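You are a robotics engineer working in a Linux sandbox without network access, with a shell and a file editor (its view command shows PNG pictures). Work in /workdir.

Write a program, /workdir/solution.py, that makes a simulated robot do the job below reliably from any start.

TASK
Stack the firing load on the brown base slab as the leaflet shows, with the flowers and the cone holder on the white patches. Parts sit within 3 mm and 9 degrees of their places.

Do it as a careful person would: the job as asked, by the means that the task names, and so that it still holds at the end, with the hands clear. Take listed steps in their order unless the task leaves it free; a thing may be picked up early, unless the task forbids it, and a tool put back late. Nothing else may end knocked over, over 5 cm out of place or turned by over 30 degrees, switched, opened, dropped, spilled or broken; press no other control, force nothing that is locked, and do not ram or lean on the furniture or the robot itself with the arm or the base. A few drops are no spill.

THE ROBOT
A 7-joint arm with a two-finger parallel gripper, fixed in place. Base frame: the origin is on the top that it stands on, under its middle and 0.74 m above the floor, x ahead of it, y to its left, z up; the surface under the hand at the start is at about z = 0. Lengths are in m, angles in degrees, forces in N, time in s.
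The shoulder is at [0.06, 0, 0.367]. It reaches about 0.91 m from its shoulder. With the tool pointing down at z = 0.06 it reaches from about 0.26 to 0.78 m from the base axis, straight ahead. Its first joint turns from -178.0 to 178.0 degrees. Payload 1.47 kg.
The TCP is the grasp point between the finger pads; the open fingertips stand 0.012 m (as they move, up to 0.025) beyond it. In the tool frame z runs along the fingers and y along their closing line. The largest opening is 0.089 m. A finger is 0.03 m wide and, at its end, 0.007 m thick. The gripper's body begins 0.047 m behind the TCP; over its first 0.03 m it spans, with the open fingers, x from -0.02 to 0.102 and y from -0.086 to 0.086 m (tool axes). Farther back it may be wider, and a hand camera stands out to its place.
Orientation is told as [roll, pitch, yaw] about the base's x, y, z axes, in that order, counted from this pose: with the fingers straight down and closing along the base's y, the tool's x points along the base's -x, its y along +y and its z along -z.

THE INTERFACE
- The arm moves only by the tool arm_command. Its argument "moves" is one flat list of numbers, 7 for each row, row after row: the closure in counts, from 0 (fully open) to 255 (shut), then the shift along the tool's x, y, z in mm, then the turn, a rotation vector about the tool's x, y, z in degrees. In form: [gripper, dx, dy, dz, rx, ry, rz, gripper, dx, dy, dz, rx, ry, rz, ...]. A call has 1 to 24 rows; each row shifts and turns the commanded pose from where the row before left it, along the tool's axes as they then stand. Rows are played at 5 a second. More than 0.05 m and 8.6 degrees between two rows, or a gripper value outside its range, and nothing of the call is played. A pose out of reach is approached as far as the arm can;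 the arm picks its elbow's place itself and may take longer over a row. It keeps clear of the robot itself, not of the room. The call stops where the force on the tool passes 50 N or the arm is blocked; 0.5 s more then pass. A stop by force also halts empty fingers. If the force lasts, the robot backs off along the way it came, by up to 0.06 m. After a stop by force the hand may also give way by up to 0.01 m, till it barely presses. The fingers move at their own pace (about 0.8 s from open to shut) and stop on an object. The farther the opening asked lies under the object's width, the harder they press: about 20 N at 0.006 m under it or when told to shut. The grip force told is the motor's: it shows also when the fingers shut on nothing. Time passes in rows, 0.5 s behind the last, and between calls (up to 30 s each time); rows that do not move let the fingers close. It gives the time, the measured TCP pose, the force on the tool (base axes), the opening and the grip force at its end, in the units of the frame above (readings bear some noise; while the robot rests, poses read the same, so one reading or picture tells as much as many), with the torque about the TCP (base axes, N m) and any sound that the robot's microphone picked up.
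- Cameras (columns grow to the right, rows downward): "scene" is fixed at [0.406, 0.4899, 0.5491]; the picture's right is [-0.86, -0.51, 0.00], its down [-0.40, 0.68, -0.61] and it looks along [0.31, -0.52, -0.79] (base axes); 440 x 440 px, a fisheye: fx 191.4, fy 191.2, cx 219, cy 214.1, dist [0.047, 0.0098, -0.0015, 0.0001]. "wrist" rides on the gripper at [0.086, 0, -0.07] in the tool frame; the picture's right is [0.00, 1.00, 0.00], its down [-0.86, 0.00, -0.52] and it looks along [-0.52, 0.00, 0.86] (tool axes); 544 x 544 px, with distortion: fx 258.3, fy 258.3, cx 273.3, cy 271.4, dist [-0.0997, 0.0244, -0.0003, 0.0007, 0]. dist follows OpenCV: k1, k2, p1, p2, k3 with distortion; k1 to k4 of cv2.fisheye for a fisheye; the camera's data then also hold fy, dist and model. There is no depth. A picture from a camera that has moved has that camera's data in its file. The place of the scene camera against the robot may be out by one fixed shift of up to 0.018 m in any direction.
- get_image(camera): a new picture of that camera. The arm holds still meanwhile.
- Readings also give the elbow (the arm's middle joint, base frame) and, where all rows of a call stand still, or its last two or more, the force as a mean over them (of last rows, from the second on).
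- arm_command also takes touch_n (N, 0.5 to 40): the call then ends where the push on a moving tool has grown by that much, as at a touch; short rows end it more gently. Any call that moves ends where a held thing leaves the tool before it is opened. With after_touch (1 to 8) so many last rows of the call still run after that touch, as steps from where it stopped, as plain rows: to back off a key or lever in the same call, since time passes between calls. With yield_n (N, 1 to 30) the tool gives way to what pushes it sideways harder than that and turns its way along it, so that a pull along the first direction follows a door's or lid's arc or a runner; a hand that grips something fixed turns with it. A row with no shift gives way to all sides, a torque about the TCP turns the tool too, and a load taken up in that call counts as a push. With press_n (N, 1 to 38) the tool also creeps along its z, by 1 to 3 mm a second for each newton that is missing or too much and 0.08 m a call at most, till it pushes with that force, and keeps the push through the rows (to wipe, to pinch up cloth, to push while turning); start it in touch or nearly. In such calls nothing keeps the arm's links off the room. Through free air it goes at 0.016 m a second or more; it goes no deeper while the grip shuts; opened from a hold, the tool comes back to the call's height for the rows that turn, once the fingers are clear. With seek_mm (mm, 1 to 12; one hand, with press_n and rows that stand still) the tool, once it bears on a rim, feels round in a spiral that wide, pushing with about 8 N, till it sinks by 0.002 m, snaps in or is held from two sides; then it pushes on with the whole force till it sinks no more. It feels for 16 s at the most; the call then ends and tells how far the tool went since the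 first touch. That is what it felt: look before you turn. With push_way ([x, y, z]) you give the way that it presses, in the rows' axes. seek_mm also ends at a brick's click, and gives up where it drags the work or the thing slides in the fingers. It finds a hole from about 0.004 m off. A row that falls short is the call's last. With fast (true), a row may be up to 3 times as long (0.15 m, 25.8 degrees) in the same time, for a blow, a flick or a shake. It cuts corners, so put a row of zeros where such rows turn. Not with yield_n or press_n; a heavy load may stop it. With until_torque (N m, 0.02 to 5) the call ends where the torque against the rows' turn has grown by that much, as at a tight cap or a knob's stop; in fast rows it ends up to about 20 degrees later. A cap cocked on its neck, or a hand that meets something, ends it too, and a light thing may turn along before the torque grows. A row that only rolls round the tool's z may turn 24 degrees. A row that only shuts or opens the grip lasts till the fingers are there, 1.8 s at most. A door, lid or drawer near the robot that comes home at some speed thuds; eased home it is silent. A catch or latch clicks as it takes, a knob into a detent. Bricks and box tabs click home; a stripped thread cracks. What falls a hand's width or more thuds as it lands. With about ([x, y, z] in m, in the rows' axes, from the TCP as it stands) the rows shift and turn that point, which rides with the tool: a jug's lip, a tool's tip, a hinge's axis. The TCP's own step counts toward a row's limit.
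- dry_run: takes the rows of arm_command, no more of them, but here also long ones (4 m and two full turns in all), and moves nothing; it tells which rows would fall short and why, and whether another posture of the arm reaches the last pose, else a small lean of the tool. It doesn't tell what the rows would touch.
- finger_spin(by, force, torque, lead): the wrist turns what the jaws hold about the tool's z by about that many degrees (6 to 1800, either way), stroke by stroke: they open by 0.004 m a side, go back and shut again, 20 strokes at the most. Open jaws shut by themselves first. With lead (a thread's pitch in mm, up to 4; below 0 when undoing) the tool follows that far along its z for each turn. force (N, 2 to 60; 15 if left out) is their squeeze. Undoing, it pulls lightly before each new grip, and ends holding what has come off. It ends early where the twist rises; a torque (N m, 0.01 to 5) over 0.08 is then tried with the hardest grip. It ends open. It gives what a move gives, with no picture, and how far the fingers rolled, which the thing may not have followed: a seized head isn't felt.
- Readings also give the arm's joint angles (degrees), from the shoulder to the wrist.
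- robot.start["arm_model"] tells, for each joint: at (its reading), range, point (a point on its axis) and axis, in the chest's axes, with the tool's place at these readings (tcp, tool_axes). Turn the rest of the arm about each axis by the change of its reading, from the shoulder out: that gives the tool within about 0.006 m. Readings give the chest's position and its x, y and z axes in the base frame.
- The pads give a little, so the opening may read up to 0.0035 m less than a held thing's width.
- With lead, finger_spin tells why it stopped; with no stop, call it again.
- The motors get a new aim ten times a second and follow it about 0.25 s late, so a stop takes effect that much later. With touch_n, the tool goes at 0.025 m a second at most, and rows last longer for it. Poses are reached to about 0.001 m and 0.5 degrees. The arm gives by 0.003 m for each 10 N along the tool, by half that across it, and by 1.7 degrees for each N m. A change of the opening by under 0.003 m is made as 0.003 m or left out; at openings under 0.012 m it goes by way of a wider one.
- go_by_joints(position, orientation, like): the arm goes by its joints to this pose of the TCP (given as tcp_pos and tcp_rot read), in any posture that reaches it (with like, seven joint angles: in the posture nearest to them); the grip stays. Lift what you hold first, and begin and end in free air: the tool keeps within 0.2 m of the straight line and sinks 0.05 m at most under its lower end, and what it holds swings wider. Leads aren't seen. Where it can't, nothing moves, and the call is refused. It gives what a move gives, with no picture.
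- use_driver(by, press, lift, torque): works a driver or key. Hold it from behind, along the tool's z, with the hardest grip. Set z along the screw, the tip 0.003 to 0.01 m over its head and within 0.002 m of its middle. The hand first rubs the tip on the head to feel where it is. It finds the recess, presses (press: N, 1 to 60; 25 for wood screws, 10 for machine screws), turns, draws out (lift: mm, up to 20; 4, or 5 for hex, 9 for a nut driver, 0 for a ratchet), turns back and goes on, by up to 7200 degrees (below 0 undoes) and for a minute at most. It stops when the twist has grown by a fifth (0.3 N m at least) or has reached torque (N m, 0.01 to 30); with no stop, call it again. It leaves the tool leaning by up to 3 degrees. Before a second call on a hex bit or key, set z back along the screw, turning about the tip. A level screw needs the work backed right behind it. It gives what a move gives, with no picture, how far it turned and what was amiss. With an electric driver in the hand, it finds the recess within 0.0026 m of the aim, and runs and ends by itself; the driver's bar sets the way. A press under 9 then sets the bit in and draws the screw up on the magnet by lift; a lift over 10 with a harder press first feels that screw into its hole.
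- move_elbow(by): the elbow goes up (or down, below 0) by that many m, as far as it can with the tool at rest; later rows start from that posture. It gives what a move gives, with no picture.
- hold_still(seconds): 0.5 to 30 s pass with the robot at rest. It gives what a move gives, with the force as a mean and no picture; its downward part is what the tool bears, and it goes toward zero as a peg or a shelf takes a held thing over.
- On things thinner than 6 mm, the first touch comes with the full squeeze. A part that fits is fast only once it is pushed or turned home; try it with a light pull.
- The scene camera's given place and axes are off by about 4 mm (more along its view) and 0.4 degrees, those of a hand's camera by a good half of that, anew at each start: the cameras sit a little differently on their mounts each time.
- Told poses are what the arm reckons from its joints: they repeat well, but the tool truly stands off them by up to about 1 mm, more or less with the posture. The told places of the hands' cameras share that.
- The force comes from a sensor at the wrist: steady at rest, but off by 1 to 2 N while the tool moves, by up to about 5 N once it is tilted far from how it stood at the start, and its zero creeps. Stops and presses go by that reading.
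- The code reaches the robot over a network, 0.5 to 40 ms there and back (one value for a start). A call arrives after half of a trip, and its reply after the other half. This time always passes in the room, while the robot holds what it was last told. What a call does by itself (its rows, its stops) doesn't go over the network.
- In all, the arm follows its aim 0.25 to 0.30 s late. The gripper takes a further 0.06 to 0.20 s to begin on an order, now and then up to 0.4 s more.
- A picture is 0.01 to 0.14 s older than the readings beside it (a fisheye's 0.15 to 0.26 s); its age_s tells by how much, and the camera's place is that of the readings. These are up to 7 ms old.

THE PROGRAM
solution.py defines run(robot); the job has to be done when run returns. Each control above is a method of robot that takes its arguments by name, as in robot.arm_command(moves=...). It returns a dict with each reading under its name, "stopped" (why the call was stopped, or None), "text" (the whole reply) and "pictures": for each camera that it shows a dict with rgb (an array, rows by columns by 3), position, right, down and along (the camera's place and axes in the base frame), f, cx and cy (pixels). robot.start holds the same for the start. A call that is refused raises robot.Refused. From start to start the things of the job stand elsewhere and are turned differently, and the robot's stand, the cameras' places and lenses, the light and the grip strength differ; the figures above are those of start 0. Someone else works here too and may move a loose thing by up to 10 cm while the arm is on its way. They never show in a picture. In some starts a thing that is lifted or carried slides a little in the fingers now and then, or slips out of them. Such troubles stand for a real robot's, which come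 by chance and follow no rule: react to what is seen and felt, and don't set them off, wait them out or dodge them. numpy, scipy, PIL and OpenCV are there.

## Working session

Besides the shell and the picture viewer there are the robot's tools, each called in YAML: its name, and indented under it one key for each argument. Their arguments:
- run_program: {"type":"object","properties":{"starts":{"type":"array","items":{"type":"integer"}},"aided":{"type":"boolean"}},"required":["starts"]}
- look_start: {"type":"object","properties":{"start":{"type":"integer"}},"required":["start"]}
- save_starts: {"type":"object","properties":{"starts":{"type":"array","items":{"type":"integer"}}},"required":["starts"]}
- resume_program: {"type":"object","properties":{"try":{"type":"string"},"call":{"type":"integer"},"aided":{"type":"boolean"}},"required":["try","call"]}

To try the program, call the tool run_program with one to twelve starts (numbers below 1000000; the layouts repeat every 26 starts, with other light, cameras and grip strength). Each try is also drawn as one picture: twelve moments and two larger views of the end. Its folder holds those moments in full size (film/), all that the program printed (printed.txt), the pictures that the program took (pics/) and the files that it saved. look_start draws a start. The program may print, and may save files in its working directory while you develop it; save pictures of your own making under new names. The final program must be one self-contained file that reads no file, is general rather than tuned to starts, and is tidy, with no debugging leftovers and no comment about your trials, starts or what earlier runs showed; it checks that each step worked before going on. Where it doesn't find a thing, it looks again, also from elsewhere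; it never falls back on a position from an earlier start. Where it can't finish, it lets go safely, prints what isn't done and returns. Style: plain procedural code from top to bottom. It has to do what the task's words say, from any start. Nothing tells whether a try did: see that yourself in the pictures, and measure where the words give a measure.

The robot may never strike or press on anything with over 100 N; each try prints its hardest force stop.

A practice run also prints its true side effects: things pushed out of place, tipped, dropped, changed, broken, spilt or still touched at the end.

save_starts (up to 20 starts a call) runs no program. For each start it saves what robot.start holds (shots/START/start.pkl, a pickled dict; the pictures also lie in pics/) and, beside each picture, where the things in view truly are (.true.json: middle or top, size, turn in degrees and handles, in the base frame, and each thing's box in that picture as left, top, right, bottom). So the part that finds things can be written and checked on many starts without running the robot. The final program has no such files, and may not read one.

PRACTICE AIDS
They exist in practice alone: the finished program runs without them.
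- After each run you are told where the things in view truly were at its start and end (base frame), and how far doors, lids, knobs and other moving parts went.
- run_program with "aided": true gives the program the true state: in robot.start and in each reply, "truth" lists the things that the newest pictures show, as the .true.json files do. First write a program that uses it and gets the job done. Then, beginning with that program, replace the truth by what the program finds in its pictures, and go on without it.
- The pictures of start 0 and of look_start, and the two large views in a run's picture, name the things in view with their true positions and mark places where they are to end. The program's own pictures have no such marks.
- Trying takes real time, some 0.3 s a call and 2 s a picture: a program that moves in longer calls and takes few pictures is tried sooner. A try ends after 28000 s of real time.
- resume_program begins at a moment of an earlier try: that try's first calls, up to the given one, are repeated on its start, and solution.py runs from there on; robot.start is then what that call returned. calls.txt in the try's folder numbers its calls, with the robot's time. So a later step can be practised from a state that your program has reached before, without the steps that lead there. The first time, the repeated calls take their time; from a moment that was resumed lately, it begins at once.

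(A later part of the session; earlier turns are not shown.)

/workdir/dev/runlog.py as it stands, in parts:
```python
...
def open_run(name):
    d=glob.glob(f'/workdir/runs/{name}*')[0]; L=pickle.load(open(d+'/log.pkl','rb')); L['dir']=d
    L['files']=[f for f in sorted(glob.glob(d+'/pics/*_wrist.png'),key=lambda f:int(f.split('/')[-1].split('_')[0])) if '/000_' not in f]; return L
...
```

View /tmp/o.png

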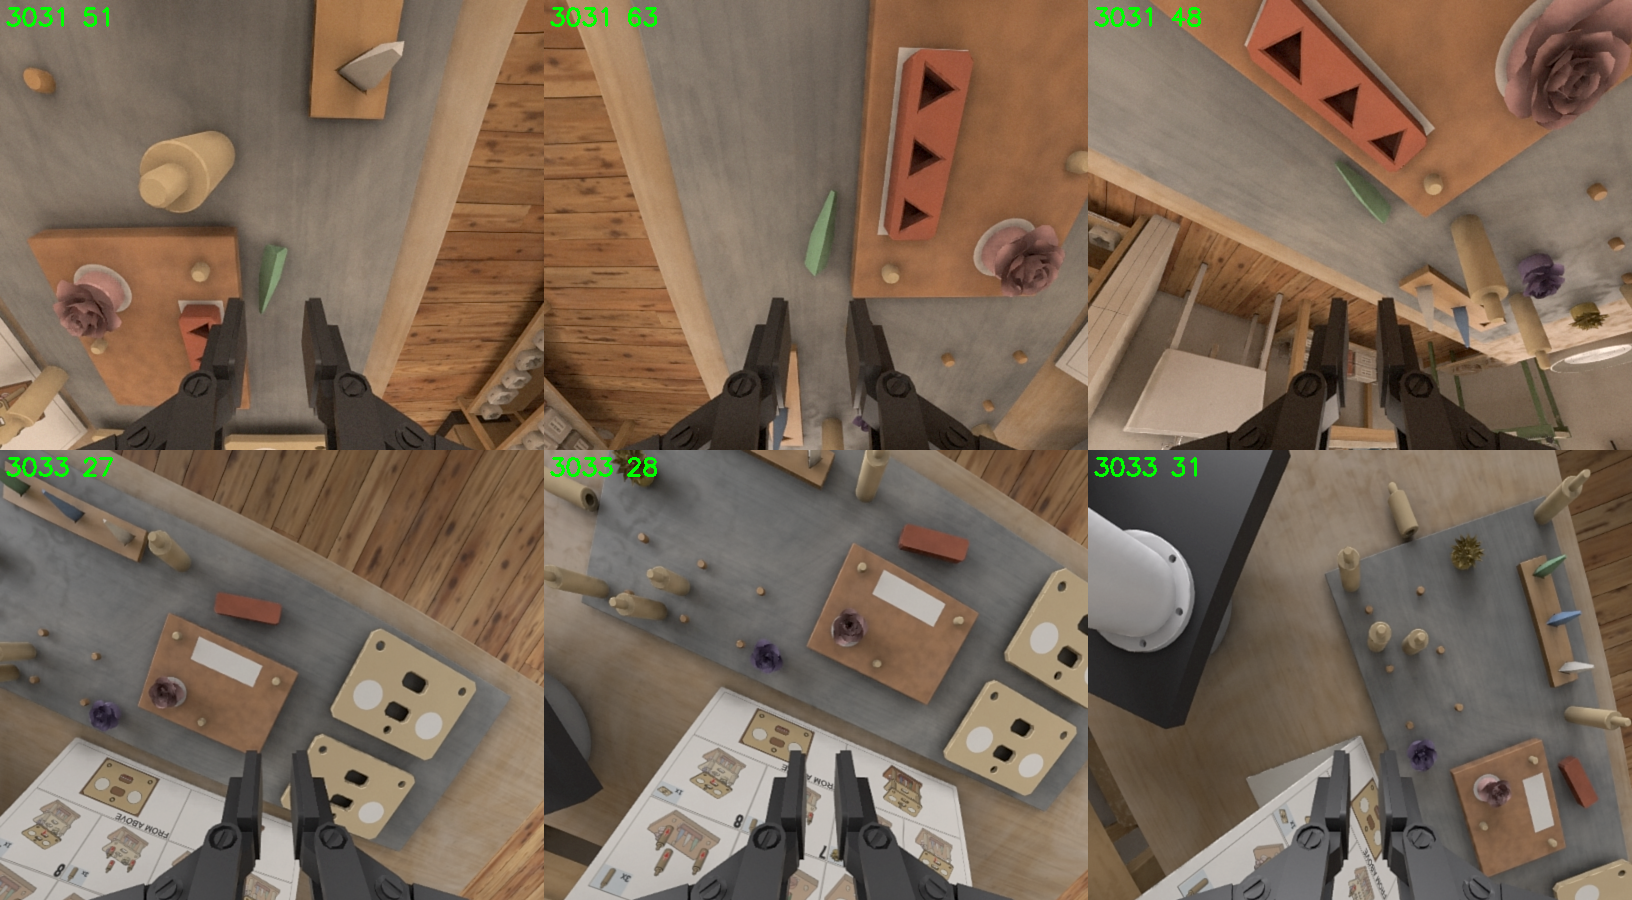

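```bash
cd /workdir/dev && cat > /tmp/v.py <<'E'
import sys; sys.path.insert(0,'/workdir/dev')
from runlog import *
for run,lo,hi in (('049_start3031',92,99),('043_start1047',93,100)):
    L=open_run(run)
    for c,s,e,t in L['err']:
        if lo<=c<=hi: print(c,s,e,t)
    print([(t['centre'],t['yaw']) for t in L['truth'][25] if 'holder' in t['name']],[(t['centre'],t['yaw']) for t in L['truth'][27]+L['truth'][28] if 'holder' in t['name']])
E
python /tmp/v.py; sed -n 93,99p ../runs/049_start3031/calls.txt
cat > /workdir/solution.py <<'E'
def run(robot):
    g=round(255*(1-36/89)); s=robot.start; print(s['tcp_pos'],s['tcp_rot'],s['width'],s['ft_force'])
    o=robot.arm_command(moves=[g,0.57,0,5.4,0,0,0]*11,touch_n=5); print(o['text'][:420])
    p=robot.get_image(camera='wrist'); print([(t['centre'],t['yaw']) for t in p['truth'] if 'holder' in t['name']])
    o=robot.hold_still(seconds=1); print(o['tcp_pos'],o['ft_force'],o['wrist_torque'])
E
```

```text
92 False [0.22 1.2  1.21] [492.3 567.8 107. ]
93 False [0.42 1.2  1.31] [492.5 567.8 107.1]
94 False [0.3  0.84 0.92] [492.5 567.8 107.1]
96 False [-0.28 -0.42 -0.49] [492.3 566.5 100.3]
97 True [-0.38 -0.82 12.11] [492.2 566.1  52.9]
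98 False [-0.1 -0.1 -0.7] [492.1 566.   53.7]
99 False [-0.37  0.93  0.4 ] [491.8 567.  280.4]
[([0.494, 0.567, 0.02], -165.0)] [([0.448, 0.59, 0.02], -164.0), ([0.448, 0.59, 0.02], -164.0)]
93 False [0.35 0.22 0.6 ] [750.6 -26.3 140.6]
94 False [-0.15 -0.08 -0.55] [750.1 -26.6 103.8]
95 False [ 0.1  -0.06  0.11] [750.3 -26.6 104.3]
97 False [-0.11  0.24  0.35] [750.9 -26.5  99.7]
98 True [ 0.59 -0.36 11.75] [751.6 -27.1  51.1]
99 False [0.1 0.2 0.2] [751.7 -26.9  52.8]
100 False [0.37 0.94 0.2 ] [752.  -26.1 280.2]
[([0.75, -0.027, 0.02], 151.0)] [([0.719, 0.013, 0.02], 150.0), ([0.719, 0.013, 0.02], 150.0)]
93 177.9 s hold_still
94 178.9 s hold_still
95 178.9 s get_image
96 180.6 s arm_command
97 183.3 s arm_command
98 184.1 s arm_command
99 186.7 s arm_command
```

resume_program:
  try: "049_start3031"
  call: 96
  aided: true

```text
start 3031: the program ran to its end; ended at 185 s after 3 calls; force stops 0; side effects: kiln holder is still touched; picture: runs/050_start3031/film.png
truly, at the start (base frame, m): kiln base slab middle [0.43, 0.435, 0.026], turned 180.0 degrees; tall kiln prop middle [0.29, 0.494, 0.056], turned -135.0 degrees; tall kiln prop middle [0.046, 0.404, 0.056], turned -3.0 degrees; tall kiln prop middle [0.13, 0.512, 0.056], turned -85.0 degrees; kiln shelf board middle [0.68, 0.538, 0.029], turned 180.0 degrees; short kiln prop middle [0.499, 0.296, 0.047], turned 55.0 degrees; short kiln prop middle [0.103, 0.314, 0.047], turned -76.0 degrees; short kiln prop middle [0.109, 0.363, 0.047], turned -157.0 degrees; kiln shelf board middle [0.68, 0.373, 0.029], turned 180.0 degrees; unfired rose middle [0.026, 0.317, 0.03], turned -154.0 degrees; unfired dahlia middle [0.028, 0.462, 0.028], turned 112.0 degrees; unfired peony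 middle [0.189, 0.472, 0.03], turned -84.0 degrees; cone holder middle [0.494, 0.567, 0.02], turned -165.0 degrees; green firing cone middle [0.11, 0.568, 0.041], turned 180.0 degrees; white firing cone middle [0.25, 0.568, 0.041], turned 180.0 degrees; blue firing cone middle [0.18, 0.568, 0.041], turned 180.0 degrees
truly, at the end (base frame, m): kiln base slab middle [0.43, 0.435, 0.026], turned 180.0 degrees; tall kiln prop middle [0.29, 0.494, 0.056], turned -135.0 degrees; tall kiln prop middle [0.046, 0.404, 0.056], turned -3.0 degrees; tall kiln prop middle [0.13, 0.512, 0.056], turned -85.0 degrees; kiln shelf board middle [0.68, 0.538, 0.029], turned 180.0 degrees; short kiln prop middle [0.499, 0.296, 0.047], turned 55.0 degrees; short kiln prop middle [0.103, 0.314, 0.047], turned -76.0 degrees; short kiln prop middle [0.109, 0.363, 0.047], turned -157.0 degrees; kiln shelf board middle [0.68, 0.373, 0.029], turned 180.0 degrees; unfired rose middle [0.375, 0.407, 0.048], turned -59.0 degrees; unfired dahlia middle [0.028, 0.462, 0.028], turned 112.0 degrees; unfired peony middle [0.189, 0.472, 0.03], turned -84.0 degrees; cone holder middle [0.448, 0.589, 0.019], turned -164.0 degrees; kiln ware board middle [0.43, 0.455, 0.012], turned 180.0 degrees; firing load leaflet middle [0.43, 0.17, 0.133], turned 180.0 degrees
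[0.4924, 0.5665, 0.1004] [-0.2, 6.0, -164.7] 0.0363 [0.3, 0.1, 0.2]
clock: 183.4
tcp_pos: [0.5021, 0.5686, 0.0529]
tcp_rot: [-0.3, 6.0, -164.7]
ft_force: [0.1, 0.0, 0.0]
wrist_torque: [0.0, -0.01, -0.02]
width: 0.0363
finger_force: 0.0
joint angles: [53.2, 70.9, -0.4, 52.0, -3.9, 52.2, 40.0]
elbow: [0.2359, 0.2351, 0.413]
joints allow a turn about the tool's z of: [150.0, -230.0]
chest position: [-0.0002, 0.0002, 0.367]
chest axes: [[1.0, 0.0, 0.0], [0.0, 1.0, 0.0], [0.0, 0.0, 1.0]]

[([0.448, 0.589, 0.019], -164.0)]
[0.5019, 0.5687, 0.0529] [0.0, 0.0, 0.3] [-0.01, -0.05, -0.02]
```

```bash
cd /workdir; ls; ls dev; wc -l dev/main.py dev/main_v043.py solution.py; awk 'length > 120' dev/main.py | wc -l; nproc; uptime
```

```text
dev
pics
runs
shots
solution.py
start0
__pycache__
build.sh
cal.pkl
data.py
ed.py
kin.py
lib.py
main.py
main_v043.py
mkresume.sh
mont.py
offline.py
old
p1_geometry.py
p2_vision.py
p3_arm.py
p4_look.py
p5_job.py
pics.py
runlog.py
score.py
short.sh
solution_wrapper.py
stress.py
t_2004.py
t_2004b.py
t_2007.py
t_abs.py
t_ba.py
t_bias.py
t_cal.py
t_cmp.py
t_cone.py
t_cone2.py
t_cone3.py
t_cone4.py
t_conf.py
t_err.py
t_err2.py
t_find.py
t_find2.py
t_find3.py
t_flow.py
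t_hand.py
t_hand2.py
t_hand3.py
t_hand4.py
t_hand5.py
t_hist.py
t_hold.py
t_jolt.py
t_lay.py
t_leaf.py
t_leaf2.py
t_light.py
t_lying.py
t_mc.py
t_peek.py
t_peek2.py
t_pics.py
t_plan.py
t_replay.py
t_shape.py
t_sight.py
t_slips.py
t_stray.py
t_stray2.py
t_stray3.py
t_stray4.py
t_stray5.py
t_surv.py
t_why.py
tr.sh
trace.py
vis.py
wrap.py
  1492 dev/main.py
  1460 dev/main_v043.py
     5 solution.py
  2957 total
0
2
 18:34:09 up 1 day,  2:11,  0 users,  load average: 0.01, 0.01, 0.00
```

```bash
cd /workdir/dev; sed -n 1,420p main.py
```

```text
"""Stack the kiln firing load on the base slab, as the leaflet shows.

Lengths are in mm and angles in degrees; poses are 4 x 4 matrices in the base frame.
Every thing is modelled as a few convex pieces, which serve to find it in the wrist
camera's pictures and to keep the hand clear of it.
"""
import cv2
import numpy as np
from scipy.ndimage import gaussian_filter1d
from scipy.spatial import ConvexHull
from scipy.spatial.transform import Rotation


# ------------------------------------------------------------------ poses

def turn(axis, degrees):
    """Rotation matrices about the x, y or z axis."""
    i, j = {'x': (1, 2), 'y': (2, 0), 'z': (0, 1)}[axis]
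    angles = np.radians(degrees)
    rotation = np.zeros(angles.shape + (3, 3)) + np.eye(3)
    rotation[..., i, i] = rotation[..., j, j] = np.cos(angles)
    rotation[..., j, i], rotation[..., i, j] = np.sin(angles), -np.sin(angles)
    return rotation


def frame(place=(0, 0, 0), rotation=np.eye(3)):
    pose = np.zeros(np.broadcast_shapes(np.shape(place)[:-1], rotation.shape[:-2]) + (4, 4))
    pose[..., :3, :3], pose[..., :3, 3], pose[..., 3, 3] = rotation, place, 1
    return pose


def nudge(change):
    """The pose made of a shift and a rotation vector."""
    return frame(change[:3], Rotation.from_rotvec(np.radians(change[3:6])).as_matrix())


def raised(pose, height):
    return frame((0, 0, height)) @ pose


def carry(pose, points):
    return np.asarray(points) @ pose[..., :3, :3].swapaxes(-1, -2) + pose[..., None, :3, 3]


def distance(pose, other):
    return np.linalg.norm(pose[:3, 3] - other[:3, 3])


def bearing(way):
    return np.degrees(np.arctan2(way[..., 1], way[..., 0]))


def heading(pose):
    return bearing(pose[..., :3, 1]) - 90


def tilt(pose):
    return np.degrees(np.arccos(np.clip(pose[..., 2, 2], -1, 1)))


def wrapped(degrees):
    return (degrees + 180) % 360 - 180


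def grid(*axes):
    return np.stack(np.meshgrid(*axes, indexing='ij'), -1).reshape(-1, len(axes)).astype(float)


# ------------------------------------------------------------------ the things

def ring(radius, z, x=0, y=0, corners=20):
    angles = np.radians(90 + np.arange(corners) * 360 / corners)
    return np.c_[x + radius * np.cos(angles), y + radius * np.sin(angles), np.full(corners, z)]


def rod(radius, low, high, x=0, y=0, taper=0):
    return np.r_[ring(radius, low, x, y), ring(radius - taper, high, x, y)]


def block(length, width, low, high, x=0, y=0):
    return grid([x - length / 2, x + length / 2], [y - width / 2, y + width / 2], [low, high])


def chamfered(length, width, low, high, chamfer):
    return np.r_[block(length - 2 * chamfer, width, low, high), block(length, width - 2 * chamfer, low, high)]


def piece(colour, corners, slack=0, faint=False):
    """A convex piece; slack is how far its true outline may stray from these corners."""
    flat = np.ptp(corners[:, 2]) == 0
    return dict(colour=colour, corners=corners, slack=slack, faint=faint, flat=flat,
                faces=None if flat else ConvexHull(corners).equations)


def prop_shape(height):
    body, pin = rod(12.5, 0, height - 0.5), rod(6.5, height - 1, height + 17.6, taper=1.6)
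    return [piece('clay', body), piece('clay', pin)] + [piece('clay', part[20:], faint=True) for part in (body, pin)]


def flower_shape(colour, radius, height):
    head = np.r_[ring(8, 15), ring(radius, 23), ring(0.7 * radius, height - 3), ring(5, height)]
    return [piece(colour, rod(16, 0, 13.3)), piece(colour, head, slack=3), piece(colour, ring(15.5, 0))]


def cone_shape(colour):
    levels = [ring(radius, z, corners=3) for radius, z in ((7.3, 0), (9.3, 1), (9.3, 26), (2.1, 58.2))]
    return [piece(colour, np.vstack(levels))]


def bulk(*solids):
    """Pieces that the hand must keep clear of, but that are not looked for in pictures."""
    return [piece(None, corners) for corners in solids]


PINS = [(0, 50), (-72, -47), (72, -47)]
SOCKETS = [(-29, -2.1), (0, -2.1), (29, -2.1)]
RACK = [(180, -114.5, 12), (250, -114.5, 12), (320, -114.5, 12)]
RAILS = [(-250, -83, 24), (-250, 83, 24)]
LEAFLET_LEAN = turn('x', -27)
SHAPES = {
    'robot': bulk(block(274, 350, 0, 100, y=41), rod(65, 0, 420, x=60)),
    'mat': [piece('grey', block(840, 330, 0, 12))] + bulk(
        block(182, 40, 0, 20, 250, -113),
        *[block(12, 112, 0, 24, x, y) for x in (-294, -206) for y in (-83, 83)],
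        *[rod(6, 0, 22, x, y) for x in (180, 265, 350) for y in (49, 123)]),
    'leaflet': [piece('white', block(420, 2, 0, 297) @ LEAFLET_LEAN.T)] + bulk(
        *[block(426, 195 - y, 0, 2 * y + 15, y=(195 + y) / 2 - 2) for y in range(0, 130, 5)]),
    'slab': [piece('brown', block(188.4, 138.6, 0, 18)),
             piece('white', block(92.2, 32.2, 18, 18, y=-42)), piece('white', ring(21.2, 18, 55, 28))]
            + [piece('clay', rod(5.25, 18, 26, *pin, taper=0.6)) for pin in PINS],
    'board': [piece('clay', chamfered(179.8, 133.6, 0, 9, 8))]
             + [piece('white', ring(21.2, 9, x, 18)) for x in (-54, 54)],
    'holder': [piece('red', chamfered(86, 26, 0.7, 14.5, 3))]
              + [piece('red', ring(10.3, 14.5, *at, 3)) for at in SOCKETS],
    'tall prop': prop_shape(70),
    'short prop': prop_shape(52),
    'rose': flower_shape('pink', 20, 36),
    'dahlia': flower_shape('olive', 22, 31),
    'peony': flower_shape('purple', 20.5, 36),
    'green cone': cone_shape('green'),
    'white cone': cone_shape('white'),
    'blue cone': cone_shape('blue'),
}
FLOWERS = ('rose', 'dahlia', 'peony')
FLAT = ('mat', 'slab', 'board')
ROUND = ('prop', 'flower')
LOAD = ['board'] * 2 + ['tall prop', 'short prop'] * 3 + ['holder', 'green cone', 'white cone', 'blue cone', *FLOWERS]
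RACK_DEPTH, SOCKET_DEPTH = 8, 11


def family(kind):
    return 'flower' if kind in FLOWERS else kind.split()[-1]


def corners_of(kind):
    return np.vstack([part['corners'] for part in SHAPES[kind]])


def showing(thing):
    """The pieces of a thing that are not sunk in a socket."""
    if not thing.get('sunk'):
        return SHAPES[thing['kind']]
    return [dict(part, corners=np.maximum(part['corners'], (-np.inf, -np.inf, thing['sunk'])))
            for part in SHAPES[thing['kind']]]


def middle(thing):
    return carry(thing['pose'], [[0, 0, corners_of(thing['kind'])[:, 2].max() / 2]])[0]


def lowest(thing):
    return carry(thing['pose'], corners_of(thing['kind']))[:, 2].min()


# ------------------------------------------------------------------ the map of heights

CELL, MAP_CORNER, MAP_SIZE = 2, np.array([-300, -1000]), (1000, 700)


def paint(image, cells, value):
    cv2.fillConvexPoly(image, cv2.convexHull(np.round(16 * cells).astype(np.int32)), value, shift=4)


def lookup(image, pixels):
    columns = np.clip(pixels[..., 0] + 0.5, 0, image.shape[1] - 1).astype(int)
    rows = np.clip(pixels[..., 1] + 0.5, 0, image.shape[0] - 1).astype(int)
    return image[rows, columns]


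def painted_heights(solids):
    heights = np.zeros(MAP_SIZE, np.int16)
    for corners in sorted(solids, key=lambda corners: corners[:, 2].max()):
        paint(heights, (corners[:, :2] - MAP_CORNER) / CELL, round(corners[:, 2].max()))
    return heights


def height_map(things):
    """How high these things reach; the leaning leaflet counts by the steps behind its face."""
    return painted_heights([carry(thing['pose'], part['corners']) for thing in things
                            for part in SHAPES[thing['kind']][thing['kind'] == 'leaflet':]])


def ground_map(things):
    """The heights of the tops that something can stand on."""
    return painted_heights([carry(thing['pose'], SHAPES[thing['kind']][0]['corners'])
                            for thing in things if thing['kind'] in FLAT])


def height_at(heights, points):
    return lookup(heights, (points[..., :2] - MAP_CORNER) / CELL)


# ------------------------------------------------------------------ pictures

# Each colour runs from its shaded to its lit tone, on a scale where the mat is (100, 100, 100).
PALETTE = {
    'unseen': ((12, 12, 12), (38, 37, 37)),
    'grey': ((56, 54, 52), (122, 122, 122)),
    'white': ((142, 135, 128), (255, 258, 260)),
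    'clay': ((76, 63, 43), (220, 200, 163)),
    'table': ((92, 74, 55), (190, 169, 146)),
    'wood': ((75, 55, 35), (160, 125, 92)),
    'brown': ((85, 57, 38), (160, 117, 85)),
    'red': ((55, 24, 17), (160, 90, 71)),
    'pink': ((30, 17, 16), (150, 117, 118)),
    'olive': ((40, 32, 12), (165, 145, 90)),
    'purple': ((14, 10, 18), (120, 105, 146)),
    'green': ((47, 57, 39), (161, 211, 178)),
    'blue': ((46, 52, 60), (151, 189, 243)),
}
LABEL = {name: index for index, name in enumerate(PALETTE)}
IN_SHADE = np.array([[seen in {'white': ('grey', 'table'), 'clay': ('table', 'wood'), 'brown': ('wood',)}.get(name, ())
                      for seen in PALETTE] for name in PALETTE])
HAND_ROW = 450


def tones(rgb):
    """Two hues and the lightness, each scaled by its usual scatter."""
    mix = np.array([[50, 0, 2], [-50, 40, 2], [0, -40, 2]], np.float32)
    return np.log(np.asarray(rgb, np.float32) + 6) @ mix


def label_colours(rgb):
    seen = tones(cv2.GaussianBlur(rgb, (0, 0), 0.8))
    distances = []
    for shaded, lit in tones(list(PALETTE.values())):
        span, offset = lit - shaded, seen - shaded
        offset -= np.clip(offset @ (span / (span @ span)), 0, 1)[..., None] * span
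        distances.append(np.einsum('ijk,ijk->ij', offset, offset))
    labels = np.argmin(distances, 0).astype(np.uint8)
    labels[HAND_ROW:] = labels[[0, -1]] = labels[:, [0, -1]] = LABEL['unseen']
    return labels


def project(view, points):
    local = (points - view['pose'][:3, 3]) @ view['pose'][:3, :3]
    depth = np.maximum(local[..., 2], 1)
    x, y = local[..., 0] / depth, local[..., 1] / depth
    k1, k2, p1, p2, k3 = view['dist']
    r2 = np.minimum(x * x + y * y, 4)
    radial = 1 + r2 * (k1 + r2 * (k2 + r2 * k3))
    return np.stack([x * radial + 2 * p1 * x * y + p2 * (r2 + 2 * x * x),
                     y * radial + 2 * p2 * x * y + p1 * (r2 + 2 * y * y)], -1) * view['focal'] + view['centre']


def corrected(view, mount):
    """The view with the camera's measured mounting error taken out."""
    return dict(view, pose=view['told'] @ nudge(mount))


def make_view(picture, mount, fingers):
    axes = np.array([picture['right'], picture['down'], picture['along']], float).T
    told = frame(1000 * np.array(picture['position']), Rotation.from_matrix(axes).as_matrix())
    view = dict(rgb=np.asarray(picture['rgb'], np.float32), told=told, fingers=fingers, expectant=False, screens=[],
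                focal=np.array([picture['f'], picture['fy']]), centre=np.array([picture['cx'], picture['cy']]),
                dist=picture['dist'])
    return corrected(view, mount)


def mat_colours(view, mat):
    """The colours in which a view shows spots all over the mat, above the fingers."""
    pixels = project(view, carry(mat, grid(np.arange(-410, 411, 10), np.arange(-155, 156, 10), [12])))
    return lookup(view['rgb'], pixels[((pixels > 0) & (pixels < (540, 310))).all(1)])


def develop(view, mat, grey):
    """Balance a view's colours on the mat's grey and label its pixels."""
    spots = mat_colours(view, mat) / grey
    spots = spots[np.ptp(np.log(spots + 0.05), axis=1) < 0.08]
    exposure = np.clip(np.median(spots), 0.75, 1.3) if len(spots) > 40 else 1
    balanced = (view['rgb'] * (100 / exposure / grey)).astype(np.float32)
    view['labels'] = label_colours(balanced)
    for finger in view['fingers']:
        paint(view['labels'], project(view, finger), LABEL['unseen'])
    view['contrast'] = balanced @ np.array([[2, 0, 0.33], [-2, 2, 0.33], [0, -2, 0.33]], np.float32)
    return view


def screened(view, things):
    """The view in which these things may hide others."""
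    solids = [(part['faces'], thing['pose']) for thing in things for part in SHAPES[thing['kind']]
              if thing['kind'] in LOAD and not part['flat']]
    return dict(view, screens=[(faces - np.outer(np.hypot(*faces.T[:2]), (0, 0, 0, 2))) @ np.linalg.inv(pose)
                               for faces, pose in solids])


def expectant(view, things):
    """The view for checking on what is expected in it past these things: faint edges count."""
    return dict(screened(view, things), expectant=True)


def pierces(faces, eye, points, within=np.inf):
    """Whether the lines of sight meet a convex piece, within a share of their way to these points."""
    slope = (points - eye) @ faces[:, :3].T + 1e-9
    reach = -(faces[:, :3] @ eye + faces[:, 3]) / slope
    return np.where(slope < 0, reach, 0).max(-1) < np.where(slope > 0, reach, within).min(-1)


def labels_at(view, points):
    labels = lookup(view['labels'], project(view, points))
    for faces in view['screens']:
        labels[pierces(faces, view['pose'][:3, 3], points, 0.997)] = LABEL['unseen']
    return labels


def votes(views, points, *colours):
    """The share of the views that show these points in one of the colours."""
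    labels = np.array([labels_at(view, points) for view in views])
    ayes = sum((labels == LABEL[colour]).sum(0) for colour in colours)
    return ayes / np.maximum((labels != LABEL['unseen']).sum(0), min(2, len(views)))


# ------------------------------------------------------------------ fitting outlines

def outline(shape, pose, view):
    """Points on a thing's outline in a view, each with its direction, colour label, slack and flatness."""
    camera = np.linalg.inv(pose) @ view['pose']
    found = [np.zeros((0, 9))]
    for part in shape:
        local = (part['corners'] - camera[:3, 3]) @ camera[:3, :3]
        sight = local.mean(0) / np.linalg.norm(local.mean(0))
        if not part['colour'] or sight[2] < 0.2 or (local @ sight).min() < 5:
            continue
        before_face = camera[2, 3] - part['corners'][0, 2] if part['corners'][0, 2] else -camera[2, 3]
        if part['faint'] and not view['expectant'] or part['flat'] and before_face < 10:
            continue
        local = local @ Rotation.align_vectors([[0, 0, 1]], [sight])[0].as_matrix().T
        order = cv2.convexHull((1000 * local[:, :2] / local[:, 2:]).astype(np.float32), returnPoints=False)[:, 0]
        starts = part['corners'][order]
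        sides = np.roll(starts, -1, 0) - starts
        lengths = np.linalg.norm(sides, axis=1)
        ends = np.cumsum(lengths)
        count = 24 if part['faint'] else 48
        along = (np.arange(count) + 0.5) * ends[-1] / count
        side = np.searchsorted(ends, along)
        ways = sides[side] / lengths[side, None]
        points = starts[side] + ways * (along - ends[side] + lengths[side])[:, None]
        clear = np.ones(len(points), bool)
        for other in shape:
            if other is not part and other['colour'] == part['colour'] and not other['flat']:
                clear &= ~pierces(other['faces'], camera[:3, 3], points, 0.99 if part['flat'] else np.inf)
        traits = [LABEL[part['colour']], part['slack'], part['flat']]
        found.append(np.c_[points, ways, np.tile(traits, (count, 1))][clear])
    return np.vstack(found)


def match_outline(shape, pose, view, reach):
    """Seek the picture's edges within reach (mm) of the outline; also count the points in sight."""
    samples = outline(shape, pose, view)
    points = carry(pose, samples[:, :3])
    pixels = project(view, points)
    ways = project(view, points + 0.1 * samples[:, 3:6] @ pose[:3, :3].T) - pixels
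    ways /= np.linalg.norm(ways, axis=1, keepdims=True) + 1e-9
    outward = ways[:, ::-1] * (1, -1)
    beyond = lookup(view['labels'], pixels + 3 * outward)
    in_sight = (labels_at(view, points) != LABEL['unseen']) & (beyond != LABEL['unseen'])
    if not in_sight.any():
        return None
    samples, points, pixels, ways, outward = (rows[in_sight] for rows in (samples, points, pixels, ways, outward))
    scale = view['focal'][0] / np.linalg.norm(points - view['pose'][:3, 3], axis=1)
    window = np.clip((reach + 2 * samples[:, 7]) * scale, 1.5, 25)
    steps = np.arange(-np.ceil(window.max()) - 3, np.ceil(window.max()) + 3.1, 0.5)
    lines = pixels[:, None] + steps[:, None] * outward[:, None]
    profile = sum(cv2.remap(view['contrast'], (lines + shift * ways[:, None]).astype(np.float32), None,
                            cv2.INTER_LINEAR, borderMode=cv2.BORDER_REPLICATE) for shift in (-1, 0, 1)) / 3
    slope = np.linalg.norm(gaussian_filter1d(profile, 1.6, axis=1, order=1), axis=2)
    labels = lookup(view['labels'], lines)
    own = np.maximum(labels == samples[:, 6:7], 0.5 * IN_SHADE[samples[:, 6:7].astype(int), labels])
    inner, outer = np.maximum(own[:, :-12], own[:, 2:-10]), own[:, 12:]
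    distinct = np.where(outer < inner, 1, 0.3)
    before, peak, after = slope[:, 5:-7], slope[:, 6:-6], slope[:, 7:-5]
    steps = steps[6:-6]
    merit = (peak * (peak >= before) * (peak > after) * inner * distinct
             * (labels[:, 12:] != LABEL['unseen']) * np.maximum(1 - (steps / window[:, None]) ** 4, 0))
    best = (np.arange(len(samples)), merit.argmax(1))
    offset = steps[best[1]] + 0.25 * (before - after)[best] / np.minimum((before - 2 * peak + after)[best], -1e-6)
    firm = samples[:, 7] == 0
    if view['expectant']:
        hit = merit[best] > 0.8 * inner[best] * distinct[best]
        weight = np.where(firm, 1, 0.25)
        worth = weight * np.maximum(distinct[best], firm)
    else:
        hit = merit[best] > 0.8
        weight = 1 * firm
        worth = weight * inner[best] * np.maximum(distinct[best], samples[:, 8])
    return dict(points=samples[hit, :3], edges=(pixels + offset[:, None] * outward)[hit], outward=outward[hit],
                spread=(0.35 + (reach / 6 + samples[:, 7]) * scale)[hit], worth=worth[hit],
                weight=weight.sum(), firm=firm.sum())


def misses(match, pose, view):
    offsets = project(view, carry(pose, match['points'])) - match['edges']
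    return (offsets * match['outward']).sum(1) / match['spread']


def solve(errors, values, play):
    """Robust Gauss-Newton steps; play is how far each value is expected to lie from zero."""
    free = np.flatnonzero(play)
    for _ in range(3):
        now = errors(values)
```

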